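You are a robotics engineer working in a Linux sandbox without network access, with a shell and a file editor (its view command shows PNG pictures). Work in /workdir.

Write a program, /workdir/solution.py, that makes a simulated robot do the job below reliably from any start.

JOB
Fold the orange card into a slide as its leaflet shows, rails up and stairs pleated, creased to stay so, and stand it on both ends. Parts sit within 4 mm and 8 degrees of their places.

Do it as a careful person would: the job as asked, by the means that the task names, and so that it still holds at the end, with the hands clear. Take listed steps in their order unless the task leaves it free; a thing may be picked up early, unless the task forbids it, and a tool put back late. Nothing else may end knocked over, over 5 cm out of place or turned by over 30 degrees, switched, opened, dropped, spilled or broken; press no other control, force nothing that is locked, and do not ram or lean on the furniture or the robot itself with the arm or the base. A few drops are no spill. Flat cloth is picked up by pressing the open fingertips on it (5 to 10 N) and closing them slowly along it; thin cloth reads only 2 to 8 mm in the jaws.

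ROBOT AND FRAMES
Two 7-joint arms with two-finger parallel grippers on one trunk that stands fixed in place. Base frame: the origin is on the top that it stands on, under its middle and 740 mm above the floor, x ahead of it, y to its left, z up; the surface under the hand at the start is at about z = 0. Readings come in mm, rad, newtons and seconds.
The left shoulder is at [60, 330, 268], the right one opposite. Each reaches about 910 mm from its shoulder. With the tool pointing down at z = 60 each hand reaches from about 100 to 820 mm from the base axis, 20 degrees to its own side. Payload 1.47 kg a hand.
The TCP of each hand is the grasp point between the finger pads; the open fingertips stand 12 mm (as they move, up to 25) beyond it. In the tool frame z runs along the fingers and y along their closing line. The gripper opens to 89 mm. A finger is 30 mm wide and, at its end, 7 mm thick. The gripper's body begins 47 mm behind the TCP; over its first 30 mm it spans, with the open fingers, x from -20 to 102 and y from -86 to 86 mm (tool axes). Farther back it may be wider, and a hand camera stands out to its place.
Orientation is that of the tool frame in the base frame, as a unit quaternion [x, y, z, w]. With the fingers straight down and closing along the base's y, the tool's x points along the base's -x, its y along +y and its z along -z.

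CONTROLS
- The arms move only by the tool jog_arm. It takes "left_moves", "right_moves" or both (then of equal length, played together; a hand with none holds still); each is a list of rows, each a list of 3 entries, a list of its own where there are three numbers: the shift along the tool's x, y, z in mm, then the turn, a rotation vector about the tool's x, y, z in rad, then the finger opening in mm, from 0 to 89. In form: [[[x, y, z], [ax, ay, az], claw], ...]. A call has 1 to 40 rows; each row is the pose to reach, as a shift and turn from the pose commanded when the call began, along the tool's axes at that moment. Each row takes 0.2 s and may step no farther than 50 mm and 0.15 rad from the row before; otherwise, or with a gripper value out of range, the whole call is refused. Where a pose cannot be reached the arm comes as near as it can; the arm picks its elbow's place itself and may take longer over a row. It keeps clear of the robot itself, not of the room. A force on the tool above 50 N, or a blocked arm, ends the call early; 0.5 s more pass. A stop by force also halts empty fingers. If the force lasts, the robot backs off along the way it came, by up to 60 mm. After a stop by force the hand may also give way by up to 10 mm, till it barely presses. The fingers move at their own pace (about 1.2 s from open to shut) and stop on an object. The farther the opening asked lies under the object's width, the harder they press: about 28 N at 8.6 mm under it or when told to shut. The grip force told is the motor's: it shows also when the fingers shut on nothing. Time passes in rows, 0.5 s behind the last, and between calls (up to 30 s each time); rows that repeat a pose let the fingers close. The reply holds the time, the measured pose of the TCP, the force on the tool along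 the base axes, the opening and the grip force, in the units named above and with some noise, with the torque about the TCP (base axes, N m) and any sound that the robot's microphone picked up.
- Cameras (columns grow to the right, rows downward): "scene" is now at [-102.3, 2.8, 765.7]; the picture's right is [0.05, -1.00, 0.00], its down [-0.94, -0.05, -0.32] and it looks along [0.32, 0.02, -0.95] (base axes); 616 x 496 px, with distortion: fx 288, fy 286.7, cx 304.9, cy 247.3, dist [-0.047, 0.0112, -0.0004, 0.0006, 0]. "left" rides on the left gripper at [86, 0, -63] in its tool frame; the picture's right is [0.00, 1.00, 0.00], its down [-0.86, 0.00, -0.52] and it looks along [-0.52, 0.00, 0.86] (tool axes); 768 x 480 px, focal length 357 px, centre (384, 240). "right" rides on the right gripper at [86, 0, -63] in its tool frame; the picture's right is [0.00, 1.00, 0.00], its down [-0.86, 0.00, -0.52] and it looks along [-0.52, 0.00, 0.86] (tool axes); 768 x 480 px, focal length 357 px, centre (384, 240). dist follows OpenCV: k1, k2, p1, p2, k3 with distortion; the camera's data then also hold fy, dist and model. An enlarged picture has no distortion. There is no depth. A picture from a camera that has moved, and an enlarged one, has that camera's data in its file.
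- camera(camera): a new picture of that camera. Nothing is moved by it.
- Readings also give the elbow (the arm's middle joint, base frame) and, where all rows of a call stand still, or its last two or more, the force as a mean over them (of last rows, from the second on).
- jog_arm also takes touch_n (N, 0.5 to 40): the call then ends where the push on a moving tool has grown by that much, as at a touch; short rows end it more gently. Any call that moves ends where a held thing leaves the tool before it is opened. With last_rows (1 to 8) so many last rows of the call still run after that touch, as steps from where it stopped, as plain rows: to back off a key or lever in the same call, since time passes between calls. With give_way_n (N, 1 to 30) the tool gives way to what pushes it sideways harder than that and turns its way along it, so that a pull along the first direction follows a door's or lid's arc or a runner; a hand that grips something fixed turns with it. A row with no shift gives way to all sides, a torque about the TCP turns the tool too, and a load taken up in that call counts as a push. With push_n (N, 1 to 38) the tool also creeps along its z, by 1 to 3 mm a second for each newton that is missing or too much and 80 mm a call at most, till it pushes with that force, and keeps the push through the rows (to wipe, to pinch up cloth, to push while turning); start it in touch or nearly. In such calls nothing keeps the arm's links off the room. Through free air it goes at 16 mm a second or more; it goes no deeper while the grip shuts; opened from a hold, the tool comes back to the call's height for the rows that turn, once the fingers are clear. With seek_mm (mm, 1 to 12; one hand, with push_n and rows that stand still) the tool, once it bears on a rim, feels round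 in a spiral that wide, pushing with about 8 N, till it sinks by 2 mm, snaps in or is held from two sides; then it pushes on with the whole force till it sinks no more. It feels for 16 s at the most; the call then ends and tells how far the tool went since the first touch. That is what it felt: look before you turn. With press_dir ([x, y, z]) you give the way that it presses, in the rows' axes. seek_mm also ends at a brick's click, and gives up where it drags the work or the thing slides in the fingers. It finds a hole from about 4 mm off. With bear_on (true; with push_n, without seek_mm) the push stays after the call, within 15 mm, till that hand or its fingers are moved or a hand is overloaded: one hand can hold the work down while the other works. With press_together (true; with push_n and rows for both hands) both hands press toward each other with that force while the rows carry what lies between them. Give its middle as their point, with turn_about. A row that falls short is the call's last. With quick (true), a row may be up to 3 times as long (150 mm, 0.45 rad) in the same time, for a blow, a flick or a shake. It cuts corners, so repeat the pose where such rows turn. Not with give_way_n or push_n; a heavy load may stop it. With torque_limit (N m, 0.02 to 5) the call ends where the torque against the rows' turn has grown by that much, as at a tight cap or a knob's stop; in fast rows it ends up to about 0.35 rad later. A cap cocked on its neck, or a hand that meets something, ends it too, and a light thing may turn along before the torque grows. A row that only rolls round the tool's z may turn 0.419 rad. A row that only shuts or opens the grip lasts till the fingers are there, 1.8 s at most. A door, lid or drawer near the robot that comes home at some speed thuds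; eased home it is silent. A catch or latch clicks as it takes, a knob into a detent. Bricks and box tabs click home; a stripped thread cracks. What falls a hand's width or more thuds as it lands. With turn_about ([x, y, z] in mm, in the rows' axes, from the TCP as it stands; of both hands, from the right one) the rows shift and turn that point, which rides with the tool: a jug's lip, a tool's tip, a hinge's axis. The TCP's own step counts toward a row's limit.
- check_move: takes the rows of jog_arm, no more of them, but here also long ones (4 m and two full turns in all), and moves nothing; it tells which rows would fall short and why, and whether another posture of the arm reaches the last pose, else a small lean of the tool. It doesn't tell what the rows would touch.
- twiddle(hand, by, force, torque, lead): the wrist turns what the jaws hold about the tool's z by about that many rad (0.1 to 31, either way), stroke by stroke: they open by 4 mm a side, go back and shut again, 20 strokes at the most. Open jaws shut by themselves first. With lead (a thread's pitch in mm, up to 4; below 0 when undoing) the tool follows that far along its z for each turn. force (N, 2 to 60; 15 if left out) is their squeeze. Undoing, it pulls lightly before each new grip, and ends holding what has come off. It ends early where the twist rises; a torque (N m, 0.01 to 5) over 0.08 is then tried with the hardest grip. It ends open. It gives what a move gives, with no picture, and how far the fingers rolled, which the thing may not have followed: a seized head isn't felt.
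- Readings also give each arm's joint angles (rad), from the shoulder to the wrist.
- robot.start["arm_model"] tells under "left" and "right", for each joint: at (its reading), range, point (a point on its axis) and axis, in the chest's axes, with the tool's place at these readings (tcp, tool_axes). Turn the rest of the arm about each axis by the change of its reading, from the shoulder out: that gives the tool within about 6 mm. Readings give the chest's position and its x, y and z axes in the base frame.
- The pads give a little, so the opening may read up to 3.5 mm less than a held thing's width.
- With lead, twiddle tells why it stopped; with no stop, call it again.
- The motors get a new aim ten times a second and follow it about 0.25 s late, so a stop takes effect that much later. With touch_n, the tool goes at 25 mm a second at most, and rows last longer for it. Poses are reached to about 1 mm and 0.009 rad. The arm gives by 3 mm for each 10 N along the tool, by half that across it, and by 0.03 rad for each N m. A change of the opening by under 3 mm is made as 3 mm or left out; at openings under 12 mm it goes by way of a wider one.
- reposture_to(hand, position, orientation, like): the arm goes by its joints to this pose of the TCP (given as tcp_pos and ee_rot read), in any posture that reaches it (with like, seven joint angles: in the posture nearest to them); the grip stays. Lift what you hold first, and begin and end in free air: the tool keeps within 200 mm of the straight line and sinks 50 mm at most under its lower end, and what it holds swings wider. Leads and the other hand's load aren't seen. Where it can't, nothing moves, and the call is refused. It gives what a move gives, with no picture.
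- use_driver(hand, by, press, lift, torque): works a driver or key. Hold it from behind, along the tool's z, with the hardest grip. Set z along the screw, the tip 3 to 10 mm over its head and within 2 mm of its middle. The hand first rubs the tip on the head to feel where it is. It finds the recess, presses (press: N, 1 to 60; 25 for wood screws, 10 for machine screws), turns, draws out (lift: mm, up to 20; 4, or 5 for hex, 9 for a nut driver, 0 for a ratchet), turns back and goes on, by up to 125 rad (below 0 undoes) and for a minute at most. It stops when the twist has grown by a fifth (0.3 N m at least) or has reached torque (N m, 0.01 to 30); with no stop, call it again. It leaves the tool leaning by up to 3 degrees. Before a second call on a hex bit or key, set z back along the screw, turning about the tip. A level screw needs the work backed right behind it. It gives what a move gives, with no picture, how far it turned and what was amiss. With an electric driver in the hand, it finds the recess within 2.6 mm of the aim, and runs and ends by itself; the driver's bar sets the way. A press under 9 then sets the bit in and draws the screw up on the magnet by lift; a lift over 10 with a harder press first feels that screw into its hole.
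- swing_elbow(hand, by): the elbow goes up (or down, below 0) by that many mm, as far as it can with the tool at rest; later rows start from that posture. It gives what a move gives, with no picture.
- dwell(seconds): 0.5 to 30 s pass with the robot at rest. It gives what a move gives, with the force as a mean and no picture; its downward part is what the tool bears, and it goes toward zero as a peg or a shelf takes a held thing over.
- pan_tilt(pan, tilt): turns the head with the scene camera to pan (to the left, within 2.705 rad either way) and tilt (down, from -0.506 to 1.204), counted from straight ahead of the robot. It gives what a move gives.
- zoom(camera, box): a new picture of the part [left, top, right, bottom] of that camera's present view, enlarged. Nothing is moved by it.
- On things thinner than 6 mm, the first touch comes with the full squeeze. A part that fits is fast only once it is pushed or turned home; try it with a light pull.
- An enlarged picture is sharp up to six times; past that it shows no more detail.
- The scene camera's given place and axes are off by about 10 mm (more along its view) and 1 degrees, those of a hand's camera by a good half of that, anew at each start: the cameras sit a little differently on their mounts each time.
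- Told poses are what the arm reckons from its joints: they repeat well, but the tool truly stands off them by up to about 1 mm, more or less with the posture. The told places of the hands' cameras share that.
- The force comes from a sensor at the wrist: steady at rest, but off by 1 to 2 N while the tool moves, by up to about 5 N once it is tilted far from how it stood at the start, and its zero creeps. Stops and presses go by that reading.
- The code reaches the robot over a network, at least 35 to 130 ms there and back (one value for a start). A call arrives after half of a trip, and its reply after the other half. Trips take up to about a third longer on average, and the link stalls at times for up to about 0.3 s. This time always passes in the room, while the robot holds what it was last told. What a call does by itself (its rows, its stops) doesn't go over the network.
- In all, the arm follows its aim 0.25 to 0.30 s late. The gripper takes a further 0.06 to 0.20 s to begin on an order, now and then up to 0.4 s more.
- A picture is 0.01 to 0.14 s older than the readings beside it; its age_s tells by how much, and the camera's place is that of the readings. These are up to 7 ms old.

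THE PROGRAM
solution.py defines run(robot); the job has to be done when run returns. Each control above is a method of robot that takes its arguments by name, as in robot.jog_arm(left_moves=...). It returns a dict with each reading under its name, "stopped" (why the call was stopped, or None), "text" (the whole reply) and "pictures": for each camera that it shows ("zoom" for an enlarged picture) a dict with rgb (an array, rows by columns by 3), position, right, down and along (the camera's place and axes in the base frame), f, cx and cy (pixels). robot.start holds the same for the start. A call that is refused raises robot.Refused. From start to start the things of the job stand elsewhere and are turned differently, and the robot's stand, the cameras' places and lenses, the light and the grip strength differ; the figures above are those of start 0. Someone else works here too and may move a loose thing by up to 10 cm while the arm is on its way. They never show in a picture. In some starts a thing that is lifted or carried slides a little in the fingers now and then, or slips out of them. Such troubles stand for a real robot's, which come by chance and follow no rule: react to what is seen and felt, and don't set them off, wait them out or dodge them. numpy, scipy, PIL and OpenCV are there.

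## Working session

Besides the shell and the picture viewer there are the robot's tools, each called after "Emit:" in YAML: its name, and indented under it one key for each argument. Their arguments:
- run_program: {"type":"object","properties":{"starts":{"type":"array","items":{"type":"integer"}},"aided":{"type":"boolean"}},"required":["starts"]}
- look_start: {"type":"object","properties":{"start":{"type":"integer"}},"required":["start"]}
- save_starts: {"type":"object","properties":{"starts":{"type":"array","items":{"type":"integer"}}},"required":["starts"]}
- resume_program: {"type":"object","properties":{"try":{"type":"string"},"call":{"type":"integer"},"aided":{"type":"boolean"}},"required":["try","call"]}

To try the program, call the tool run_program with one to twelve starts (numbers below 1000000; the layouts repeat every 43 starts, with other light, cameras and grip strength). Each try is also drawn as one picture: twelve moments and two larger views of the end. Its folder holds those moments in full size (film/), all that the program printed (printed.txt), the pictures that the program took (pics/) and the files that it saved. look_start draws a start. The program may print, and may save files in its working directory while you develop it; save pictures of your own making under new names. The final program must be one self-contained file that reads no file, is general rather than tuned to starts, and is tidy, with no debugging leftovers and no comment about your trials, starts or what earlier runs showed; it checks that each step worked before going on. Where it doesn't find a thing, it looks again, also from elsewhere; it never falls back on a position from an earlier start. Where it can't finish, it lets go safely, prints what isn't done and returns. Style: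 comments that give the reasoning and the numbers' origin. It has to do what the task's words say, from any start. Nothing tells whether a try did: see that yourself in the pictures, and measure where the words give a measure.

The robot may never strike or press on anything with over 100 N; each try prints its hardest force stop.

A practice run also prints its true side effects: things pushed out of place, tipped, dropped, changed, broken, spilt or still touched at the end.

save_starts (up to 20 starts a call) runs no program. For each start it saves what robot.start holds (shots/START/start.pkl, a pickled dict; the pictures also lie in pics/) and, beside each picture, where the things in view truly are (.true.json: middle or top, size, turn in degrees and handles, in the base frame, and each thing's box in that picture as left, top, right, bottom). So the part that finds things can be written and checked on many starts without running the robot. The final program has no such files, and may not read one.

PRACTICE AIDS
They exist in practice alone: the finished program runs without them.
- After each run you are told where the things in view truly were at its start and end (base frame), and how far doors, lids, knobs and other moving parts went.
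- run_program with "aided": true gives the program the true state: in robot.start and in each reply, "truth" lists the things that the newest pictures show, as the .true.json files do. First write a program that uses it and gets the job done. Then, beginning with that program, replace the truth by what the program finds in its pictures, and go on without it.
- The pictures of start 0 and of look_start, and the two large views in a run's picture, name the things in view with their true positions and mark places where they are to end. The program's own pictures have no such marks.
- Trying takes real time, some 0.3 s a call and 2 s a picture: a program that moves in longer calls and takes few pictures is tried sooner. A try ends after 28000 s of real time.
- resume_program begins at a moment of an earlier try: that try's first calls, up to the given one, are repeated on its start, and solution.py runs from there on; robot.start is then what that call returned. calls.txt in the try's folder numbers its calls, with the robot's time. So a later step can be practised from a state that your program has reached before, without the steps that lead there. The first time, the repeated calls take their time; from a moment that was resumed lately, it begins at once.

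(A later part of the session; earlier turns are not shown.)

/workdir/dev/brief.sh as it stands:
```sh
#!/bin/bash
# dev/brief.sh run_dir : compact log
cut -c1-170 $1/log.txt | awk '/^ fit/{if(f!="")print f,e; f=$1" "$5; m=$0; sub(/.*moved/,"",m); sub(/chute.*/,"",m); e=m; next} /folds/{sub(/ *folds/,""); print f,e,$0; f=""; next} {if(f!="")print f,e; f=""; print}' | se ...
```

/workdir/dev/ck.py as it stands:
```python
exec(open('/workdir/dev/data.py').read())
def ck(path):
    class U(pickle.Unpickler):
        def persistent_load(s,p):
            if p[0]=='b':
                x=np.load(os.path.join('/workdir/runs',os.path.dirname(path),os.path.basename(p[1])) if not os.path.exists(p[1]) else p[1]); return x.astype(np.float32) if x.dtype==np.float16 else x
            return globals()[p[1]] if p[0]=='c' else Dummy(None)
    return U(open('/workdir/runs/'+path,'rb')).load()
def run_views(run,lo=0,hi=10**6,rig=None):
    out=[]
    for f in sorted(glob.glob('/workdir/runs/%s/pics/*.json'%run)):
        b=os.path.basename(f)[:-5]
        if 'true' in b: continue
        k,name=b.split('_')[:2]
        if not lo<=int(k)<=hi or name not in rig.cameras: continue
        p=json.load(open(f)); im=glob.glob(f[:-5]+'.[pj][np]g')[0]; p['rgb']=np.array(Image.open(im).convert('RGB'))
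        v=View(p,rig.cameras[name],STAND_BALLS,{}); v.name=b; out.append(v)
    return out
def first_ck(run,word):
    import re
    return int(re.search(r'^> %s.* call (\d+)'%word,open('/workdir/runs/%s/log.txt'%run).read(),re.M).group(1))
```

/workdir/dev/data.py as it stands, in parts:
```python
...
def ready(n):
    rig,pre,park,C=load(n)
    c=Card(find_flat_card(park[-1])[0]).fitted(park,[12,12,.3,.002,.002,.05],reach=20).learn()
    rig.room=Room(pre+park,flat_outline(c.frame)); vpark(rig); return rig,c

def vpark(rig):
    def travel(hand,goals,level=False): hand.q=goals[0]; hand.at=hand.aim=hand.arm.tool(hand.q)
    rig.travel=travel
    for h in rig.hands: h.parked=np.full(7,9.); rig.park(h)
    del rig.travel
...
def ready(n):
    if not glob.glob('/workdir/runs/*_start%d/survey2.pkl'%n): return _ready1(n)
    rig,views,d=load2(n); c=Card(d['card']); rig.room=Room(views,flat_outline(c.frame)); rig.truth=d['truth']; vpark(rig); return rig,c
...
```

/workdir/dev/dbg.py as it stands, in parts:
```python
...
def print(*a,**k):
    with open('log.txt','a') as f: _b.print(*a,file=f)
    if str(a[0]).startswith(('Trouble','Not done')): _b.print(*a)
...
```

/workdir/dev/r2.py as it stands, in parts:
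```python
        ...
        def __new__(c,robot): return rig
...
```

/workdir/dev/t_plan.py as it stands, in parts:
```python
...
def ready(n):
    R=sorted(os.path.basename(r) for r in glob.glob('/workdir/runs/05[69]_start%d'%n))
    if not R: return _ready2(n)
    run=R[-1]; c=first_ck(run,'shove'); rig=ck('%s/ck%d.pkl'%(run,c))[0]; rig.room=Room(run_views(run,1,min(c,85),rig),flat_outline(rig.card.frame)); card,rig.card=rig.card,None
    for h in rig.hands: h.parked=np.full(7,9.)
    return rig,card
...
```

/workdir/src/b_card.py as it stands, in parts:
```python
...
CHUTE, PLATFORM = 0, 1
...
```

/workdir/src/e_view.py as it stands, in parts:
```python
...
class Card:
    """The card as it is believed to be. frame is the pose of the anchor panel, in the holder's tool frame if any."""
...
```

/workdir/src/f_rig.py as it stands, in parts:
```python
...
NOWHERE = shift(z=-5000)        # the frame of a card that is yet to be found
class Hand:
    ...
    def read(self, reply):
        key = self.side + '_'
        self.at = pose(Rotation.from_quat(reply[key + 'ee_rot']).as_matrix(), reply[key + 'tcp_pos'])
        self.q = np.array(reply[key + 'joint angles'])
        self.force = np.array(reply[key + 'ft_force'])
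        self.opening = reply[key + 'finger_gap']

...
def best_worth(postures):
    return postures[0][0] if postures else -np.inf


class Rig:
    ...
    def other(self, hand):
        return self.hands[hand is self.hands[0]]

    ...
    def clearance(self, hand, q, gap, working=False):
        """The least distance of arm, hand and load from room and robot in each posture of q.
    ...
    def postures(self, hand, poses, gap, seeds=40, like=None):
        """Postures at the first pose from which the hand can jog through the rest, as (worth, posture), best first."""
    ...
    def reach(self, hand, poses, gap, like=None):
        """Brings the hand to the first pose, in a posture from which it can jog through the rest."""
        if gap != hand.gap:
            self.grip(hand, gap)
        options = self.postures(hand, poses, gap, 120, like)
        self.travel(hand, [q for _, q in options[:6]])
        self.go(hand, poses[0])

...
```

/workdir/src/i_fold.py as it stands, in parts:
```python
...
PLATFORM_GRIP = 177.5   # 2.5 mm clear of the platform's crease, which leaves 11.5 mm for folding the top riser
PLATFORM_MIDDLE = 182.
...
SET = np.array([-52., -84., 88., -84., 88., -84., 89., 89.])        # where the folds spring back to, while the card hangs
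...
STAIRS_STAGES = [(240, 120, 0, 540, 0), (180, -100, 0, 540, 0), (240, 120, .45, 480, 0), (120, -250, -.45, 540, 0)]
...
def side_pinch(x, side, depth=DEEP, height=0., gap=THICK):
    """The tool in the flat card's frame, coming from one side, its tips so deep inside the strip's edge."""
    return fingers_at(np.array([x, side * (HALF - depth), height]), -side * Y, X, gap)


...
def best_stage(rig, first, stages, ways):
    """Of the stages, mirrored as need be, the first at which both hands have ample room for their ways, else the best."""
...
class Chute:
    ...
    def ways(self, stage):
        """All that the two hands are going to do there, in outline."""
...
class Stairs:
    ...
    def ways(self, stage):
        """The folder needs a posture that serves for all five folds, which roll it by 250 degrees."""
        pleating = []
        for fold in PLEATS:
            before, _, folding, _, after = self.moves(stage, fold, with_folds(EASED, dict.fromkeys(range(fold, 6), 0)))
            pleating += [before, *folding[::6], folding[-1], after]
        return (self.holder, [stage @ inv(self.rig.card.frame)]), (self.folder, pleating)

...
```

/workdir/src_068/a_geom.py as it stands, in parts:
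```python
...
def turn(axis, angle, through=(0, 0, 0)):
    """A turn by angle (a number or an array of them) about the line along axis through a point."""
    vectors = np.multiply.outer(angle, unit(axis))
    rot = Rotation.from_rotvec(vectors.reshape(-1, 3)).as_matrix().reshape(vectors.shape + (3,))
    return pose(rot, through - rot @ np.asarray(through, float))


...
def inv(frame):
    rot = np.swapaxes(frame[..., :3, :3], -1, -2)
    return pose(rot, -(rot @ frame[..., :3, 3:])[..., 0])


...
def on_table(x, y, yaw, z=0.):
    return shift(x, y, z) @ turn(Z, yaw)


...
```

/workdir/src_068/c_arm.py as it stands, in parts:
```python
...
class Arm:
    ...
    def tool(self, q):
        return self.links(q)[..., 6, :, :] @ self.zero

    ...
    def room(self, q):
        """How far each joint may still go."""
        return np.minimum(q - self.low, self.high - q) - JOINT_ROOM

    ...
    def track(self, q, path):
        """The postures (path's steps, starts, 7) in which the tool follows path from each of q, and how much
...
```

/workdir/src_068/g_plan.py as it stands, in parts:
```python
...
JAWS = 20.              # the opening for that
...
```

```bash
cd /workdir && cat src/h_fetch.py
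```

```text
# ------------------------------------------------------------------------------------ fetching the card

FOUND = .7              # a fit holds if so much of the card's visible outline is where it should be
SURE = .88              # and with so much, no panel of the stairs can be amiss


def lying(mm):
    """How far off a card on the table may be, if its middle is known to so many mm."""
    return np.array([mm, mm, .3, .002, .002, mm / 200])


def shifted(a, b):
    """The farthest that an end of the card lies apart in two frames."""
    ends = np.outer([0, CUTS[-1]], X)
    return np.linalg.norm(apply(a, ends) - apply(b, ends), axis=-1).max()


def look_around(rig):
    views = []
    for pan in (1.4, -1.4, 0.):
        rig.note(rig.robot.pan_tilt(pan=pan, tilt=1.2))
        views.append(rig.view('scene'))
    return views


def overlook(rig, hand, middle):
    """Views of a place on the table from three sides, with a hand's camera."""
    inland = np.arctan2(*-rig.room.outward[1::-1])
    views = {}
    for angle, far in itertools.product(hand.sign * np.array([.2, 1, -.6, 1.8, -1.4, 2.6, -2.2]), (230, 130)):
        if len(views) < 3 and angle not in views:
            with suppress(NoWay):
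                rig.reach(hand, [on_table(*middle, inland + angle) @ fingers_at(X * far + Z * (HOVER + 20), -Z, X, 89)], 89)
                views[angle] = rig.view(hand.side)
    rig.park(hand)
    if not views:
        raise NoWay(f'the {hand.side} hand does not get over the table')
    # Each camera has its own colour cast.
    rig.cameras[hand.side].wood = commonest([view.from_above()[rig.room.bare] for view in views.values()], .1, 1.1)
    return list(views.values())


def lookouts(rig):
    """Yields sets of views in which to search: the head's, then each hand's of its half of the table."""
    for hand in rig.hands:
        rig.park(hand)
    yield look_around(rig)
    for hand in rig.hands:
        yield overlook(rig, hand, (150, hand.sign * 150))


def locate(rig, rests=(Card(shift(-CUTS[-1] / 2, 0, THICK / 2)),), sway=lying(12), bend=0.):
    """Searches the whole table for the card in each of the ways in which it may rest. Gives the views that show it."""
    for views in lookouts(rig):
        fits = [Card(NOWHERE)]
        for view, rest in itertools.product(views, rests):
            # A card that has fallen is about where the bare table has turned orange.
            sizes = patch_sizes(view.wood_and_orange()[1] & rig.room.bare)
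            guess, score = rest.sought(view, GRID[sizes == sizes.max()].mean(0))
            if score > .4:
                fits.append(guess.fitted(views, sway, bend, reach=20))
        card = max(fits, key=lambda rival: rival.merit)
        if card.match > FOUND:
            rig.card = card.learn()
            return views
    raise Trouble('the card is not to be seen on the table')


def still_there(rig, camera, mm):
    """Looks whether the card lies within so many mm of where it is believed to, and refines its place."""
    card = rig.card.fitted([rig.view(camera)], lying(mm / 2), reach=mm)
    if card.match < FOUND or shifted(card.frame, rig.card.frame) > 2 * mm:
        return False
    rig.card = card
    return True


def sight_fingertips(hand, views):
    """Far views leave a hand camera's shift and tilt confused by some mm. The open fingers' tips settle that: they are
    the top of the two patches that are black in all views."""
    view, camera = views[0], views[0].camera
    brightest = np.max([view.rgb for view in views], (0, 3))
    labels, _ = ndimage.label(brightest < .4 * np.median(brightest))
    seen = []
    for half in np.array_split(labels[-5], 2):
        rows, columns = np.nonzero(labels == np.bincount(half[half > 0], minlength=1).argmax())
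        seen += [columns[rows < rows.min() + 4].mean(), rows.min()]
    tips = apply(view.hands[hand], np.array([[13.4, y, tip(hand.opening)] for y in (-50, 50)]))
    offsets = camera.offset + np.vstack([np.zeros(6), 1e-3 * np.eye(6)])
    shown, *nudged = view.pixels(apply(inv(view.told @ twist(offsets)), tips)).reshape(7, 4)
    rates = (nudged - shown).T * 1e3
    if abs(seen - shown).max() < 30:
        gain = camera.cover @ rates.T @ np.linalg.inv(rates @ camera.cover @ rates.T + 2 ** 2 * np.eye(4))
        camera.offset, camera.cover = camera.offset + gain @ (seen - shown), camera.cover - gain @ rates @ camera.cover


def study(rig, hand):
    """Looks at the card from three sides with a hand's camera, which tells the card's place apart from the camera's
    error, and gives the views. The head watches that nobody moves the card meanwhile; if so, there are none."""
    first = rig.view('scene')
    views = overlook(rig, hand, (rig.card.frame @ shift(STRADDLE))[:2, 3])
    last = rig.view('scene')
    before, after = (rig.card.fitted([view], lying(5)) for view in (first, last))
    card = rig.card.fitted([first, *views, last], lying(8), reach=20)
    if min(card.match, after.match) < FOUND or shifted(before.frame, after.frame) > 3:
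        return []
    rig.card = card.learn()
    sight_fingertips(hand, views)
    return views


def survey(rig):
    """Maps the table and finds the card: first roughly, so as to move the arms out of the head's view, then again, and
    last with the hands' cameras. They see what the arms hide from the head, and how far the leaflet leans back."""
    views = []
    if not rig.room:
        for hand in rig.hands:
            if hand.at[2, 3] < HOVER:
                rig.go(hand, at_height(hand.aim, HOVER + 20))
        views = look_around(rig)
        rig.room = Room(views)
    for _ in range(3):
        later = locate(rig)
        # Pictures that show the card somewhere else would put an orange thing on the map.
        views = (views if views and rig.card.fitted(views, lying(1)).match > FOUND else []) + later
        rig.room = Room(views, rig.card.shadow())
        close = list(itertools.takewhile(len, (study(rig, hand) for hand in rig.hands)))
        if len(close) == 2:
            rig.room = Room(views + close[0] + close[1], rig.card.shadow())
            return
        views = []
    raise Trouble('the card does not lie still')


def land(rig, stroke):
    """Comes down astride the card till the fingers feel the table. Tells whether the card was still there."""
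    hand = stroke.hand
    # Someone may move the card while the arm is on its way, so the last look is from just above it.
    for height in (ABOVE, 25):
        rig.go(hand, stroke.landing(height, rig.card.frame))
        if not still_there(rig, hand.side, 10):
            return False
    rig.go(hand, stroke.landing(5, rig.card.frame), mm=8)
    if not rig.play(hand, route([hand.aim, stroke.landing(-4, rig.card.frame)], mm=1), touch_n=2):
        raise NoWay('the fingers did not get down to the table')
    return True


def shove(rig, stroke):
    """Takes the card through the stroke. Tells whether it is in sight afterwards."""
    hand, (wide, snug) = stroke.hand, openings(stroke.place)
    rig.park(rig.other(hand))
    rig.reach(hand, stroke.way(), wide, stroke.posture)
    try:
        if not land(rig, stroke):
            return False
        frame, seats = rig.card.frame, stroke.seats()
        # The fingers must stay within the card's thickness of the table, so they slide on it with a light push.
        level = shift(z=hand.at[2, 3] - stroke.landing(0, frame)[2, 3] + .5)
        rig.play(hand, [level @ frame @ astride(stroke.first, stroke.facing)] * 3, snug)
        way = [hand.aim, level @ frame @ seats[0], *(level @ stroke.frames @ seats)[1:]]
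        rig.play(hand, route(way, mm=6, rad=.03), push_n=3)
        rig.settle()
        rig.card = Card(at_height(hand.aim @ inv(seats[-1]), THICK / 2))
        rig.play(hand, [shift(z=1) @ hand.aim] * 2, wide)
    finally:
        rig.go(hand, at_height(hand.aim, stroke.landing(ABOVE)[2, 3]))
    return still_there(rig, hand.side, 20)


def take(rig, hand, facing):
    """Pinches the chute's foot where it juts over the edge, and lifts the card."""
    rig.park(rig.other(hand))
    rig.reach(hand, pinch_way(rig.card.frame, facing), JAWS)
    if not still_there(rig, 'scene', 6) or overhang(rig.room, rig.card.frame) < OVERHANG / 3:
        return False
    before, pinch, lifted = pinch_way(rig.card.frame, facing)
    rig.go(hand, before)
    stopped = rig.play(hand, route([before, pinch], mm=5), touch_n=4)
    if not stopped and rig.pinch(hand):
        rig.card = Card(inv(foot_pinch(facing)), holder=hand)
        rig.go(hand, lifted, mm=10)
        return True
    rig.grip(hand, JAWS)
    rig.go(hand, before, mm=10)
    return False


def fetch(rig):
    """Shoves the card to the table's open edge and takes it there."""
    survey(rig)
    barred = []
    for _ in range(10):
        frame, seen = rig.card.frame, True
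        with suppress(NoWay):       # the searches draw other postures each time
            if pinch := overhang(rig.room, frame) > OVERHANG / 2 and choose_pinch(rig, frame):
                if take(rig, *pinch[1:]):
                    return
                seen = False
            elif strokes := Search(rig, frame, barred).strokes():
                barred.append(strokes[0].mode)
                seen = shove(rig, strokes[0])
            else:
                break
        if not seen:
            locate(rig)
        if shifted(frame, rig.card.frame) > STEP:
            barred = []
    raise Trouble('the card does not get to the edge')
```

```bash
cd /workdir && cat > /tmp/t1.py <<'E'
exec(open('/workdir/dev/data.py').read())
import sys
for n in map(int,sys.argv[1:]):
    rig,c=ready(n)
    print('layout',n,'outward',rig.room.outward,'edge',rig.room.edge)
    for holder in rig.hands:
        rig.card=Card(inv(side_pinch(PLATFORM_GRIP,holder.sign)),SET,PLATFORM,holder)
        s=object.__new__(Stairs); s.rig,s.holder,s.folder,s.side=rig,holder,rig.other(holder),-holder.sign
        out=[]
        for x,y,yaw,z,roll in STAIRS_STAGES:
            first=s.folder
            stage=on_table(x,first.sign*y,first.sign*yaw,z)@turn(X,-first.sign*roll)
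            out.append([round(float(best_worth(rig.postures(h,w,JAWS,seeds=80))),0) for h,w in s.ways(stage)])
        print(' holder',holder.side,out)
E
time OMP_NUM_THREADS=1 python3 /tmp/t1.py 30 4 9 19 0 2>&1 | tail -20; cat dev/t_stage3.py | head -50
```

```text
Traceback (most recent call last):
  File "/tmp/t1.py", line 4, in <module>
    rig,c=ready(n)
          ~~~~~^^^
  File "<string>", line 84, in ready
  File "<string>", line 66, in ready
NameError: name 'find_flat_card' is not defined
exec(open('/workdir/dev/ck.py').read())
path,first,kind=sys.argv[1:4]
a=ck(path); rig=a[0] if isinstance(a[0],Rig) else a[1]; rig.card.holder=None; vpark(rig); first=rig.hands[first=='right']; second=rig.other(first)
if len(sys.argv)<5: print([h.at[:3,3].round() for h in rig.hands])
def worths(ways,stage):
    out=[]
    for hand,way in ways(stage)[::(1 if kind=='chute' else -1)]:
        out.append(max([w for w,_ in rig.postures(hand,way,JAWS,seeds=40)],default=-np.inf))
        if out[-1]<0: break
    return out
if kind=='chute':
    objs=[]
    for facing in (1,-1):
        o=Chute.__new__(Chute); o.rig=rig;o.holder=first;o.helper=second;o.side=-first.sign;o.facing=facing; objs.append(o)
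    rig.card=Card(inv(foot_pinch(1)),holder=first); L=CHUTE_STAGES
    cand=[(x,y,yaw,z,.9) for x in (-100,0,100,180,260) for y in (-200,-100,0,100,200) for yaw in (-1.2,-.8,-.45,0) for z in (530,)]
else:
    o=Stairs.__new__(Stairs); o.rig=rig; o.folder=first;o.holder=second;o.side=-second.sign; objs=[o]
    rig.card=Card(inv(side_pinch(PLATFORM_GRIP,-first.sign)),with_folds(FLAT,{0:-45,6:89,7:89}),PLATFORM,second); L=STAIRS_STAGES
    cand=[(x,y,yaw,z,0) for x in (-50,50,120,180) for y in (-250,-170,-100,0,120) for yaw in (-.9,-.45,0,.45) for z in (480,540)]
def ev(c):
    x,y,yaw,z,roll=c; st=on_table(x,first.sign*y,first.sign*yaw,z)@turn(X,-first.sign*roll)
    if rig.room.to_things(apply(st,FLAT_RIM)).min()<60: return [-99]
    r=[]
    for o in objs:
        if kind=='chute': rig.card=Card(inv(foot_pinch(o.facing)),holder=first)
        r.append(min(worths(o.ways,st)))
        if r[-1]<0: break
    return np.round(r).tolist()
print(path,first.side,kind,[(c,ev(c)) for c in L],flush=True)
if len(sys.argv)>4:
    res=sorted([(min(r:=ev(c)),r,c) for c in cand],reverse=True)
    for r in res[:8]: print(r[1:])
real	0m0.700s
user	0m0.434s
sys	0m0.102s
```

```bash
cd /workdir && ls runs/*/survey2.pkl 2>/dev/null | head; ls runs | tr '\n' ' '; echo; ls runs/068_start0 | head -30 | tr '\n' ' '; cat src/d_room.py | sed -n 28,75p
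```

```text
runs/049_start11/survey2.pkl
runs/049_start12/survey2.pkl
runs/049_start16/survey2.pkl
runs/049_start2/survey2.pkl
runs/049_start24/survey2.pkl
runs/049_start31/survey2.pkl
001_start0 004_start0 005_start0 006_start0 007_start0 008_start0 009_start0 010_start0 011_start0 012_start0 013_start0 014_start26 015_start26 016_start26 017_start26 018_start26 019_start26 020_start26 021_start26 022_start26 023_start112 023_start155 023_start69 024_start69 025_start26 026_start26 027_start26 028_start26 029_start26 030_start26 031_start26 032_start0 032_start4 032_start9 033_start1 033_start10 033_start11 033_start12 033_start13 033_start14 033_start15 033_start2 033_start3 033_start6 033_start7 033_start8 034_start16 034_start17 034_start18 034_start19 034_start20 034_start21 034_start22 034_start23 034_start24 034_start25 034_start26 034_start27 035_start28 035_start29 035_start30 035_start31 036_start9 037_start0 038_start26 039_start26 040_start26 041_start26 042_start26 043_start26 044_start26 045_start26 046_start3 047_start3 048_start22 049_start11 049_start12 049_start16 049_start2 049_start24 049_start30 049_start31 049_start4 050_start0 050_start1 050_start2 050_start3 051_start2 052_start2 053_start2 054_start2 055_start2 056_start14 056_start15 056_start16 056_start24 056_start30 056_start4 056_start6 056_start9 057_start9 058_start9 059_start10 059_start11 059_start12 059_start13 059_start15 059_start17 059_start18 059_start24 059_start30 059_start4 059_start7 059_start8 060_start15 061_start15 061_start18 061_start19 061_start20 061_start21 061_start22 061_start23 061_start25 061_start26 061_start27 061_start28 061_start29 062_start26 063_start23 064_start21 065_start21 066_start21 067_start23 068_start0 068_start1 068_start18 068_start2 068_start20 068_start22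 068_start26 068_start27 068_start28 068_start3 068_start31 068_start6 069_start1 069_start22 069_start28 069_start52 069_start58 070_start28 071_start28 072_start28 073_start28 074_start28 075_start28 076_start101 076_start105 076_start116 076_start86 076_start90 076_start95 
big7f26a6016f70_6300000.npy big7f26a61f0270_6300000.npy big7f26a61f3750_6300000.npy calls.txt ck0.pkl ck111.pkl ck142.pkl ck158.pkl ck174.pkl ck190.pkl ck206.pkl ck217.pkl ck22.pkl ck235.pkl ck241.pkl ck247.pkl ck256.pkl ck265.pkl ck274.pkl ck284.pkl ck294.pkl ck304.pkl ck44.pkl ck68.pkl ck8.pkl ck90.pkl film.png fit01.jpg fit02.jpg fit03.jpg def patch_sizes(mask):
    """For each cell the side of a square as large as the patch of the mask that it belongs to."""
    labels, _ = ndimage.label(mask)
    return mask * CELL * np.sqrt(np.bincount(labels.ravel()))[labels]


class Room:
    """Where the table is bare, where it ends, and how far any point is from all that must not be touched.

    A place up to the leaflet's height is free if some view shows bare table through it, or bare table lies under it."""

    def __init__(self, views, covered=False):
        """covered marks the cells under the card."""
        # The cells round the stand's feet are hidden by the robot itself.
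        feet = np.linalg.norm(GRID, axis=-1) < 130
        for y in (330, -330):
            feet |= np.linalg.norm(GRID - (60, y, 0), axis=-1) < 110
        covered = ndimage.binary_dilation(covered & np.ones_like(feet), iterations=2)
        grounds, toys = [], np.zeros_like(feet)
        for view in views:
            wood, orange = view.wood_and_orange()
            ground = ndimage.binary_opening(wood | orange & covered, iterations=2)
            # The leaflet's drawings are as warm as wood, but small.
            grounds.append(ground & (patch_sizes(ground) > 130))
            # An orange toy has wood round most of its rim, and an orange drawing has paper.
            spots, count = ndimage.label(ndimage.binary_opening(orange & ~covered, iterations=2))
            rim = (spots > 0) & ~ndimage.binary_erosion(spots)
            votes = ndimage.binary_dilation(grounds[-1], iterations=2) - .4
            toys |= np.bincount(spots[rim], votes[rim], count + 1)[spots] > 0
        # So are the door and far furniture, but they do not hang together with the table.
        wood = np.any(grounds, 0)
        labels, _ = ndimage.label(wood | feet)
        wood &= labels == np.bincount(labels[wood], minlength=1).argmax()
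        if wood.sum() * CELL ** 2 < 300 ** 2:
            raise Trouble('the table is not to be seen')

        # The robot is mounted at the table's open side, so that is the nearest edge; the wall is at the opposite one.
        hull = cv2.convexHull(GRID[wood & ~covered][:, :2].astype(np.float32))[:, 0]
        angles = np.radians(np.arange(0, 360, .2))
        normals = np.c_[np.cos(angles), np.sin(angles)]
        extent = (hull @ normals.T).max(0)
        self.outward, self.edge = np.r_[normals[extent.argmin()], 0], extent.min()

        self.bare = wood | feet | covered
        blocked = ndimage.binary_opening(~self.bare & (self.beyond_edge(GRID) < -16), iterations=2)
        # Toys lie on holders of the table's own wood, so the table counts as taken all round anything orange.
        toys = cv2.distanceTransform(np.uint8(~toys), cv2.DIST_L2, 0) * CELL < TOYS
        step = round(SPACE / CELL)
```

```bash
cd /workdir && cat > dev/rooms.py <<'E'
exec(open('/workdir/dev/ck.py').read())
import re
def room_runs():
    out={}
    for d in sorted(glob.glob('/workdir/runs/0[5-9]*_start*')):
        run=os.path.basename(d); n=int(run.split('start')[1])%43
        if os.path.exists(d+'/log.txt') and glob.glob(d+'/big*.npy') and re.search(r'^> take',open(d+'/log.txt').read(),re.M): out[n]=run
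    return out
def rig_of(n):
    run=room_runs()[n]; a=ck('%s/ck%d.pkl'%(run,first_ck(run,'take')))
    rig=[getattr(x,'rig',x) for x in a if hasattr(x,'rig') or hasattr(x,'room')][0]
    rig.card=Card(NOWHERE); vpark(rig); return rig
def virtual(rig):
    """moves are only reckoned"""
    def repose(hand,q,halvings=0): hand.q=q; hand.at=hand.aim=hand.arm.tool(q); rig.travelled=getattr(rig,'travelled',0)+1
    def play(hand,poses,gap=None,**k):
        if gap is not None: hand.gap=hand.opening=float(gap)
        w,room=hand.arm.track(hand.q[None],poses); hand.q=w[-1,0]; hand.at=hand.arm.tool(hand.q); hand.aim=poses[-1]; return ''
    rig.repose,rig.play=repose,play
E
cat > /tmp/t1.py <<'E'
exec(open('/workdir/dev/rooms.py').read())
print(room_runs())
for n in map(int,sys.argv[1:]):
    rig=rig_of(n)
    print('layout',n,'outward',rig.room.outward,'edge',rig.room.edge)
    for holder in rig.hands:
        rig.card=Card(inv(side_pinch(PLATFORM_GRIP,holder.sign)),SET,PLATFORM,holder)
        s=object.__new__(Stairs); s.rig,s.holder,s.folder,s.side=rig,holder,rig.other(holder),-holder.sign
        out=[]
        for x,y,yaw,z,roll in STAIRS_STAGES:
            first=s.folder
            stage=on_table(x,first.sign*y,first.sign*yaw,z)@turn(X,-first.sign*roll)
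            out.append([round(float(best_worth(rig.postures(h,w,JAWS,seeds=80))),0) for h,w in s.ways(stage)])
        print(' holder',holder.side,out)
E
time OMP_NUM_THREADS=1 python3 /tmp/t1.py 30 4 9 19 0 2>&1 | tail -20
```

```text
{0: '068_start0', 1: '069_start1', 2: '068_start2', 3: '068_start3', 14: '056_start14', 16: '056_start16', 4: '059_start4', 6: '068_start6', 9: '069_start52', 10: '059_start10', 11: '059_start11', 12: '059_start12', 13: '059_start13', 17: '059_start17', 24: '059_start24', 30: '059_start30', 7: '059_start7', 8: '059_start8', 15: '069_start58', 18: '068_start18', 19: '061_start19', 20: '068_start20', 21: '061_start21', 22: '069_start22', 23: '061_start23', 25: '061_start25', 26: '068_start26', 27: '068_start27', 28: '069_start28', 29: '061_start29', 31: '068_start31'}
layout 30 outward [-0.7   0.71  0.  ] edge 273.97557146947315
 holder left [[49.0, -inf], [49.0, -inf], [-inf, -inf], [44.0, 31.0]]
 holder right [[41.0, 39.0], [-inf, 44.0], [41.0, 37.0], [-inf, -inf]]
layout 4 outward [-0.71  0.7   0.  ] edge 276.7559984533048
 holder left [[50.0, -inf], [51.0, -inf], [-inf, -inf], [52.0, 39.0]]
 holder right [[40.0, 38.0], [-inf, 44.0], [40.0, 37.0], [-inf, -inf]]
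layout 9 outward [ 1.   -0.01  0.  ] edge 269.4801178446013
 holder left [[50.0, 40.0], [50.0, 45.0], [51.0, 38.0], [44.0, 39.0]]
 holder right [[51.0, 38.0], [52.0, 45.0], [52.0, 37.0], [48.0, 39.0]]
layout 19 outward [ 1.   -0.01  0.  ] edge 221.25788724120758
 holder left [[51.0, 43.0], [52.0, 45.0], [52.0, 39.0], [46.0, 39.0]]
 holder right [[50.0, 42.0], [51.0, 46.0], [52.0, 38.0], [45.0, 40.0]]
layout 0 outward [-1.  0.  0.] edge 69.75887403400246
 holder left [[51.0, 40.0], [52.0, 45.0], [52.0, 39.0], [52.0, 40.0]]
 holder right [[51.0, 40.0], [52.0, 46.0], [53.0, 38.0], [51.0, 39.0]]
real	0m19.910s
user	0m19.181s
sys	0m0.672s
```

```bash
cd /workdir && cat > /tmp/t2.py <<'E'
exec(open('/workdir/dev/rooms.py').read())
n=int(sys.argv[1]); rig=rig_of(n); virtual(rig)
for rep in range(5):
    vpark(rig)
    holder=rig.hands[0]; holder.gap=0
    rig.card=Card(inv(side_pinch(PLATFORM_MIDDLE,holder.sign)),SET,PLATFORM,holder)
    s=object.__new__(Stairs); s.rig,s.holder,s.folder,s.side=rig,holder,rig.other(holder),-holder.sign
    t=time.process_time()
    st=best_stage(rig, s.folder, STAIRS_STAGES, s.ways); print(st[:3,3])
    for (hand,way),gap in zip(s.ways(st),(0,14)):
        o=rig.postures(hand,way,gap,120); print(hand.side,len(o),[round(float(w)) for w,_ in o[:6]], [round(float(rig.clearance(hand,q[None],gap)[0])) for _,q in o[:6]])
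        try: rig.reach(hand,way,gap); print('  ok')
        except Trouble as e: print('  ',e)
    print('cpu %.1f'%(time.process_time()-t))
E
time OMP_NUM_THREADS=1 python3 /tmp/t2.py 30 2>&1 | tail -40
```

```text
[120. 250. 540.]
left 37 [46, 44, 44, 43, 43, 43] [76, 59, 68, 84, 87, 74]
  ok
right 30 [39, 31, 30, 30, 30, 30] [23, 23, 23, 23, 23, 23]
  ok
cpu 3.0
[120. 250. 540.]
left 29 [49, 47, 45, 45, 45, 45] [87, 88, 73, 62, 68, 83]
  ok
right 39 [43, 43, 42, 34, 34, 34] [23, 23, 23, 23, 23, 23]
  ok
cpu 3.3
[120. 250. 540.]
left 31 [52, 45, 45, 45, 45, 45] [81, 75, 86, 111, 113, 111]
  ok
right 24 [43, 38, 34, 34, 34, 34] [23, 23, 23, 23, 23, 23]
  ok
cpu 3.0
[120. 250. 540.]
left 26 [51, 49, 45, 45, 45, 45] [84, 86, 53, 71, 103, 104]
  ok
right 36 [43, 38, 34, 34, 34, 34] [23, 23, 23, 23, 23, 23]
  ok
cpu 3.0
[120. 250. 540.]
left 30 [48, 45, 45, 45, 44, 44] [87, 50, 90, 109, 115, 95]
  ok
right 38 [43, 34, 34, 34, 34, 34] [23, 23, 23, 23, 23, 23]
  ok
cpu 3.1
real	0m16.060s
user	0m15.294s
sys	0m0.748s
```

```bash
cd /workdir && for d in runs/069_start{1,22,28,52,58} runs/074_start28; do echo $d; dev/brief.sh $d | awk '/> hand_over/{n=NR} {a[NR]=$0} END{for(i=n;i<=NR;i++)print a[i]}' | sed 's/, None//g; s/\[[^]]*\] \[[^]]*\] \(\[[^]]*\] true\)/\1/' | cut -c1-150; done; cat dev/statics.py
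```

```text
runs/069_start1
> hand_over [182.0] t705 call 337
fit32 0.99 [-50. -85.7 87.5 -82.6 87.6 -83. 86.2 88.1] true [-50.3, -86.3, 89.3, -84.5, 88.7, -83.5, 86.0, 89.0]
> stand [] t724 call 348
fit33 1.00 [-50. -84.3 88.3 -82.8 87.7 -82.8 86.2 88.1] true [-49.6, -84.5, 88.6, -83.9, 88.6, -83.4, 86.0, 88.9]
fit34 1.00 [-50.3 -84.2 88.4 -82.6 87.4 -82.8 86.2 88.1] true [-49.6, -84.5, 88.6, -83.9, 88.6, -83.4, 86.0, 88.9]
fit35 0.99 [-47.7 -84.1 88.4 -82.8 87.4 -82.8 86.2 88.1] true [-47.2, -84.5, 88.6, -83.9, 88.6, -83.4, 86.0, 88.9]
fit36 1.00 [-47.4 -83.4 88.4 -82.5 87.4 -82.8 86.2 88.1] true [-46.7, -83.8, 88.6, -83.4, 88.6, -83.4, 86.0, 88.9]
fit37 1.00 [-47.4 -83.3 88.4 -82.6 87.4 -82.8 86.2 88.1] true [-46.7, -83.8, 88.6, -83.4, 88.6, -83.4, 86.0, 88.9]
fit38 1.00 [-46.8 -82.6 88.4 -82. 87.4 -82.8 86.2 88.1] true [-46.2, -83.0, 88.6, -83.0, 88.6, -83.4, 86.0, 88.9]
fit39 0.98 [-45.9 -82.6 87.1 -82. 87.8 -82.4 86.2 88.1] true [-46.1, -82.6, 88.6, -82.9, 88.6, -83.4, 86.0, 88.9]
The slide stands on both ends.
END 765.2 [-45.9 -82.6 87.1 -82. 87.8 -82.4 86.2 88.1]
runs/069_start22
> hand_over [182.0] t658 call 320
fit31 1.00 [-49.6 -86.2 87.3 -83.4 88.1 -83.6 88.2 88.6] true [-49.7, -86.2, 88.3, -84.5, 88.4, -83.5, 87.6, 87.8]
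> stand [] t676 call 331
fit32 1.00 [-49.7 -85.2 87.2 -83.3 87.6 -83.6 88.2 88.6] true [-49.7, -85.4, 88.1, -84.2, 88.4, -83.4, 87.6, 87.8]
fit33 1.00 [-49.6 -85.4 87.4 -83.3 87.7 -83.6 88.2 88.6] true [-49.7, -85.4, 88.1, -84.2, 88.4, -83.4, 87.6, 87.8]
fit34 0.99 [-46.5 -85.6 87.4 -83.1 87.7 -83.6 88.2 88.6] true [-46.8, -85.4, 88.1, -84.2, 88.4, -83.4, 87.6, 87.8]
fit35 0.99 [-46.1 -85.2 87.4 -83. 87.7 -83.6 88.2 88.6] true [-46.3, -84.9, 88.1, -84.1, 88.4, -83.4, 87.6, 87.8]
fit36 0.99 [-46.1 -85.1 87.4 -83. 87.7 -83.6 88.2 88.6] true [-46.3, -84.9, 88.1, -84.1, 88.4, -83.4, 87.6, 87.8]
fit37 0.98 [-45.6 -84.3 87.4 -82.7 87.7 -83.6 88.2 88.6] true [-45.9, -84.0, 88.1, -83.7, 88.4, -83.4, 87.6, 87.8]
fit38 1.00 [-45.2 -83.3 87.4 -82.5 87.7 -83.6 88.2 88.6] true [-45.4, -83.2, 88.1, -83.3, 88.4, -83.4, 87.6, 87.8]
fit39 0.99 [-45.2 -82.7 88.1 -84.1 87.8 -83.6 88.2 88.6] true [-45.4, -82.7, 88.1, -83.0, 88.4, -83.4, 87.6, 87.8]
The slide stands on both ends.
END 706.3 [-45.2 -82.7 88.1 -84.1 87.8 -83.6 88.2 88.6]
runs/069_start28
> hand_over [182.0] t606 call 281
fit27 1.00 [-49. -86.2 88.9 -83.7 87.7 -83.5 86.7 90.9] true [-49.5, -85.8, 89.6, -84.5, 87.9, -83.5, 88.0, 88.1]
> stand [] t624 call 292
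fit28 1.00 [-48.3 -85.4 88.7 -83.3 87.3 -83.5 86.7 90.9] true [-48.4, -85.0, 89.1, -84.2, 87.8, -83.4, 88.0, 88.1]
fit29 1.00 [-48.3 -85.2 88.5 -83.1 87. -83.5 86.7 90.9] true [-48.4, -85.0, 89.1, -84.2, 87.8, -83.4, 88.0, 88.1]
fit30 0.97 [-45.4 -84.8 88.5 -82.9 87. -83.5 86.7 90.9] true [-45.6, -84.4, 89.1, -84.0, 87.8, -83.4, 88.0, 88.1]
fit31 0.97 [-45. -83.8 88.5 -82.7 87. -83.5 86.7 90.9] true [-45.1, -83.5, 89.1, -83.6, 87.8, -83.4, 88.0, 88.1]
fit32 0.97 [-45. -83.8 88.5 -82.7 87. -83.5 86.7 90.9] true [-45.1, -83.5, 89.1, -83.6, 87.8, -83.4, 88.0, 88.1]
fit33 0.97 [-44.5 -83.1 88.5 -82.3 87. -83.5 86.7 90.9] true [-44.7, -82.7, 89.1, -83.2, 87.8, -83.4, 88.0, 88.1]
fit34 0.99 [-44.1 -82.8 89.1 -83.1 86.9 -83.5 86.7 90.9] true [-44.7, -82.2, 89.1, -83.0, 87.8, -83.4, 88.0, 88.1]
The slide stands on both ends.
END 659.1 [-44.1 -82.8 89.1 -83.1 86.9 -83.5 86.7 90.9]
runs/069_start52
> hand_over [182.0] t639 call 302
fit28 0.98 [-49.7 -85.9 87.6 -83. 87.8 -82.9 91.5 89.7] true [-49.9, -86.2, 88.9, -84.5, 88.8, -83.5, 92.8, 88.8]
> stand [] t657 call 313
fit29 0.92 [-49.7 -85.7 87.3 -82.1 87.4 -83. 91.5 89.7] true [-49.8, -85.6, 88.5, -84.3, 88.7, -83.5, 92.8, 88.8]
fit30 0.95 [-49.7 -86.1 87.4 -82. 87.8 -83. 91.5 89.7] true [-49.8, -85.6, 88.5, -84.2, 88.7, -83.4, 92.8, 88.8]
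fit31 0.99 [-47. -86.1 87.4 -82. 87.8 -83. 91.5 89.7] true [-47.0, -85.6, 88.5, -84.2, 88.7, -83.4, 92.8, 88.8]
fit32 0.99 [-46.7 -85.4 87.4 -82.2 87.8 -83. 91.5 89.7] true [-46.5, -85.2, 88.5, -84.1, 88.7, -83.4, 92.8, 88.8]
fit33 1.00 [-46.6 -85.4 87.4 -82.2 87.8 -83. 91.5 89.7] true [-46.5, -85.2, 88.5, -84.1, 88.7, -83.4, 92.8, 88.8]
fit34 1.00 [-46.2 -84.6 87.4 -81.7 87.8 -83. 91.5 89.7] true [-46.1, -84.3, 88.5, -83.8, 88.7, -83.4, 92.8, 88.8]
fit35 0.99 [-45.7 -83.8 87.4 -81.4 87.8 -83. 91.5 89.7] true [-45.6, -83.4, 88.5, -83.4, 88.7, -83.4, 92.8, 88.8]
fit36 0.86 [-45.3 -85.2 89. -81.7 88. -82.7 91.5 89.7] true [-45.6, -82.7, 88.5, -83.0, 88.7, -83.4, 92.8, 88.8]
The slide stands on both ends.
END 688.9 [-45.3 -85.2 89. -81.7 88. -82.7 91.5 89.7]
runs/069_start58
> hand_over [182.0] t708 call 346
fit36 0.99 [-50.6 -85.3 88.8 -83.5 88.3 -83.2 86.4 85.6] true [-50.7, -85.1, 89.2, -84.5, 89.2, -83.5, 87.1, 85.8]
> stand [] t726 call 357
fit37 0.97 [-50.1 -83.7 88.3 -83.3 87.8 -82.9 86.4 85.6] true [-50.3, -83.7, 88.2, -84.0, 88.9, -83.4, 87.1, 85.8]
fit38 1.00 [-50.2 -83.5 87.8 -83.2 87.6 -82.9 86.4 85.6] true [-50.3, -83.7, 88.2, -84.0, 88.9, -83.4, 87.1, 85.8]
fit39 0.97 [-47.3 -82.7 87.8 -83. 87.6 -82.9 86.4 85.6] true [-47.3, -82.9, 88.2, -83.7, 88.9, -83.4, 87.1, 85.8]
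fit40 0.97 [-47.2 -82.7 87.8 -82.9 87.6 -82.9 86.4 85.6] true [-47.3, -82.9, 88.2, -83.6, 88.9, -83.4, 87.1, 85.8]
fit41 0.97 [-46.8 -81.7 87.8 -82.7 87.6 -82.9 86.4 85.6] true [-46.8, -82.0, 88.2, -83.2, 88.9, -83.4, 87.1, 85.8]
fit42 0.97 [-45.8 -80.5 87.6 -81.5 88. -83.2 86.4 85.6] true [-45.9, -80.6, 88.2, -82.4, 88.9, -83.4, 87.1, 85.8]
The slide stands on both ends.
END 759.7 [-45.8 -80.5 87.6 -81.5 88. -83.2 86.4 85.6]
runs/074_start28
> hand_over [182.0] t642 call 301
fit55 1.00 [-50.7 -86.3 87.7 -83.4 87.9 -83.2 87.3 90.3] true [-51.2, -86.3, 89.0, -84.5, 88.2, -83.5, 88.4, 87.2]
> stand [] t660 call 312
fit56 1.00 [-50.8 -85.7 87.7 -83.2 87.7 -83.2 87.3 90.3] true [-51.1, -85.5, 88.5, -84.2, 88.1, -83.4, 88.4, 87.2]
fit57 0.99 [-50.8 -85.4 87.8 -83.2 87.4 -83.2 87.3 90.3] true [-51.1, -85.2, 88.5, -84.1, 88.1, -83.4, 88.4, 87.2]
fit58 1.00 [-47.8 -85.3 87.8 -83.1 87.4 -83.2 87.3 90.3] true [-48.2, -84.9, 88.5, -84.0, 88.1, -83.4, 88.4, 87.2]
fit59 0.98 [-47.8 -85.3 87.8 -83.1 87.4 -83.2 87.3 90.3] true [-48.2, -84.9, 88.5, -84.0, 88.1, -83.4, 88.4, 87.2]
fit60 0.98 [-47.4 -84.5 87.8 -82.9 87.4 -83.2 87.3 90.3] true [-47.7, -84.1, 88.5, -83.8, 88.1, -83.4, 88.4, 87.2]
fit61 0.98 [-46.8 -83.7 87.8 -82.3 87.4 -83.2 87.3 90.3] true [-47.3, -83.2, 88.5, -83.4, 88.1, -83.4, 88.4, 87.2]
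fit62 0.99 [-46.7 -83.6 88.5 -83.6 87.4 -83.2 87.3 90.3] true [-47.3, -82.9, 88.5, -83.2, 88.1, -83.4, 88.4, 87.2]
The slide stands on both ends.
END 690.9 [-46.7 -83.6 88.5 -83.6 87.4 -83.2 87.3 90.3]
exec(open('/workdir/dev/data.py').read())
from scipy.optimize import fsolve
W=np.array([160/28+2*17*143/(28*48),44/28,1,1,1,1,1]); MID=np.array([[ (a+b)/2,0,0] for a,b in zip(CUTS,CUTS[1:])])
def state(f,mu):
    P=standing(f)@panel_frames(f,PLATFORM); c=apply(P[:7],MID[:,None])[:,0]; ft=feet_of(P)
    Vs=(W*(c[:,0]-ft[0,0])).sum()/(ft[1,0]-ft[0,0]); Vc=W.sum()-Vs; H=mu*min(Vs,Vc)
    M=[]
    for i in range(6):
        h=apply(P[i],np.array([[CUTS[i+1],0,0]]))[0]
        # moment of everything past the hinge, + lifts the far end (towards the printed face)
        M.append(Vs*(ft[1,0]-h[0])-H*h[2]-(W[i+1:]*(c[i+1:,0]-h[0])).sum())
    return np.array(M)/52,np.degrees(np.arcsin(P[1][2,0])),apply(P[1],MID[1:2])[0,2],Vs,Vc
for mu in (.43,):
  for p,v in ((-43.5,89),(-43.5,87),(-40,87),(-46,87),(-49,87)):
    f=np.array([p,-83,v,-83,v,-83.5,90,90.]); print(mu,p,v,*state(f,mu))
```

```bash
cd /workdir && cat dev/seat.py; OMP_NUM_THREADS=1 python3 dev/seat.py 069 2>&1 | tail -60; grep -h "top riser turns" -r runs/069_start*/printed.txt | head
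```

```text
import re,glob,sys,numpy as np
for f in sorted(glob.glob('/workdir/runs/%s*/log.txt'%sys.argv[1])):
    L=open(f).read().splitlines()
    I=[i for i,l in enumerate(L) if l.startswith('> pleat [1]')]
    if not I: continue
    i=I[0]; pre=[l for l in L[:i] if l.startswith(' fit')][-1]
    m=re.search(r'moved \[(.*?)\] \[(.*?)\] chute err \[(.*?)\]',pre)
    post=[l for l in L[i:] if 'folds' in l]; pf=[l for l in L[i:] if l.startswith(' fit')]
    if not m or not post: continue
    print(f.split('/')[-2].ljust(13),'seat',' '.join(m.group(1).split()),'err',' '.join(m.group(3).split()),'| after',re.search(r'moved \[(.*?)\]',pf[0]).group(1).split()[0],post[0].split('true')[1][:15])
```

```bash
cd /workdir && for d in runs/069_start{1,22,28,52,58} runs/074_start28; do echo $d; grep -B3 -A2 -m1 "^> pleat \[1" $d/log.txt | cut -c1-190; done
```

```text
runs/069_start1
runs/069_start22
runs/069_start28
runs/069_start52
runs/069_start58
runs/074_start28
```

```bash
cd /workdir && for d in runs/069_start{1,22,28,52,58} runs/074_start28; do echo $d; grep -B2 -A2 -m1 "^> pleat" $d/log.txt | cut -c1-170; done
```

```text
runs/069_start1
 fit26 t543 n2 match 0.94 moved [ 0.6 -0.5 -1.3] [ 0.1 -0.4 -0.2] chute err [-0.4  1.5 -0.8] end err [-1.5  7.1  1.5]
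     folds [-49.9  -1.    0.9   0.2   0.3   0.1  86.2  88.1] true [-50.3, -0.1, -0.0, -0.0, -0.0, -0.0, 86.0, 89.0]
> pleat [np.int64(1)] t543 call 285
 fit27 t574 n2 match 0.99 moved [ 0.9 -0.7  0.4] [-0.3  0.1 -0.5] chute err [ 0.1  0.6 -0.5] end err [-0.1  1.   0.2]
     folds [-49.7 -84.   -0.1   0.1   0.3   0.2  86.2  88.1] true [-50.3, -84.0, 0.6, -0.0, -0.0, -0.0, 86.0, 89.0]
runs/069_start22
 fit25 t498 n2 match 0.98 moved [ 0.7 -1.1  0. ] [ 0.7  0.1 -0. ] chute err [ 0.9  0.2 -0.4] end err [ 0.9 -1.3 -0.6]
     folds [-49.6  -0.2  -0.2   0.1   0.1  -0.1  88.2  88.6] true [-49.8, -0.2, -0.0, 0.0, -0.0, -0.0, 87.6, 87.8]
> pleat [np.int64(1)] t498 call 268
 fit26 t528 n2 match 1.00 moved [-1.2 -0.4 -0. ] [-0.4  0.   0.5] chute err [ 0.   0.2 -0.1] end err [-0.7  1.3 -0.7]
     folds [-49.8 -84.   -0.2  -0.1   0.2   0.1  88.2  88.6] true [-49.8, -84.0, -0.3, 0.0, -0.0, -0.0, 87.6, 87.8]
runs/069_start28
 fit21 t445 n2 match 0.92 moved [0.1 1.1 0.3] [ 0.3  0.2 -1. ] chute err [ 0.3 -0.9 -0.5] end err [ 0.1 -6.1  0.4]
     folds [-49.9   0.3  -0.7   0.3   0.2  -0.1  86.7  90.9] true [-49.5, -0.3, -0.1, -0.0, -0.0, -0.0, 88.0, 88.2]
> pleat [np.int64(1)] t445 call 229
 fit22 t475 n2 match 0.96 moved [-0.8 -2.  -0.5] [-0.3 -0.2  1. ] chute err [ 0.2 -1.2 -0.9] end err [-0.7 -2.1 -0.3]
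     folds [-49.6 -83.5   0.   -0.1   0.1   0.1  86.7  90.9] true [-49.5, -83.3, -0.2, -0.1, -0.0, -0.0, 88.0, 88.1]
runs/069_start52
 fit21 t452 n2 match 0.91 moved [ 1.7 -8.6 -0.6] [-0.2 -0.1  1.6] chute err [-0.  -0.1 -0.5] end err [-0.5 -3.  -0.8]
     folds [-50.   -0.3  -0.   -0.2  -0.   -0.2  91.5  89.7] true [-50.0, -0.1, -0.1, 0.0, 0.0, -0.0, 92.8, 88.9]
> pleat [np.int64(1)] t452 call 240
 fit22 t481 n2 match 0.99 moved [-0.  -0.1  0.8] [-0.   0.3 -0. ] chute err [-0.1 -1.1 -0.3] end err [-0.4 -2.5  0.2]
     folds [-50.2 -84.    0.1   0.4   0.2   0.   91.5  89.7] true [-50.0, -84.0, 0.3, 0.0, 0.0, -0.0, 92.8, 88.9]
runs/069_start58
 fit30 t548 n2 match 0.91 moved [-0.5 -0.9 -0.6] [ 0.2 -0.2  0.6] chute err [ 0.7  0.6 -0.1] end err [ 0.4  3.2 -0.4]
     folds [-50.5  -0.8  -0.6   1.   -0.1  -0.   86.4  85.6] true [-50.8, -0.2, -0.1, -0.0, -0.0, -0.0, 87.2, 85.8]
> pleat [np.int64(1)] t548 call 294
 fit31 t577 n2 match 1.00 moved [-0.8  1.1  0.3] [-0.4  0.2 -0.5] chute err [0.  0.6 0. ] end err [ 0.1  0.7 -0.1]
     folds [-50.8 -82.9  -0.2   0.4  -0.3   0.   86.4  85.6] true [-50.8, -82.8, -0.1, -0.1, -0.0, -0.0, 87.2, 85.8]
runs/074_start28
 fit11 t472 n2 match 0.97 moved [ 0.7 -0.8 -0.5] [ 0.1 -0.2  0.1] chute err [-0.7 -0.8  0. ] end err [-0.8  0.2  0.8]
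     folds [-51.8  -0.2   0.   -0.2   1.    0.2  87.3  90.3] true [-51.8, -0.2, -0.2, 0.2, 0.7, 0.2, 88.5, 87.2]
> pleat [np.int64(1)] t472 call 249
 fit12 t503 n2 match 0.95 moved [ 0.4  0.9 -0.6] [-0.3 -0.1 -0.5] chute err [-0.2 -1.1  0.2] end err [-0.4 -1.2  0.2]
     folds [-51.1 -84.1   0.3  -0.1   1.1   0.3  87.3  90.3] true [-51.2, -84.1, 0.3, 0.1, 0.7, 0.2, 88.5, 87.2]
```

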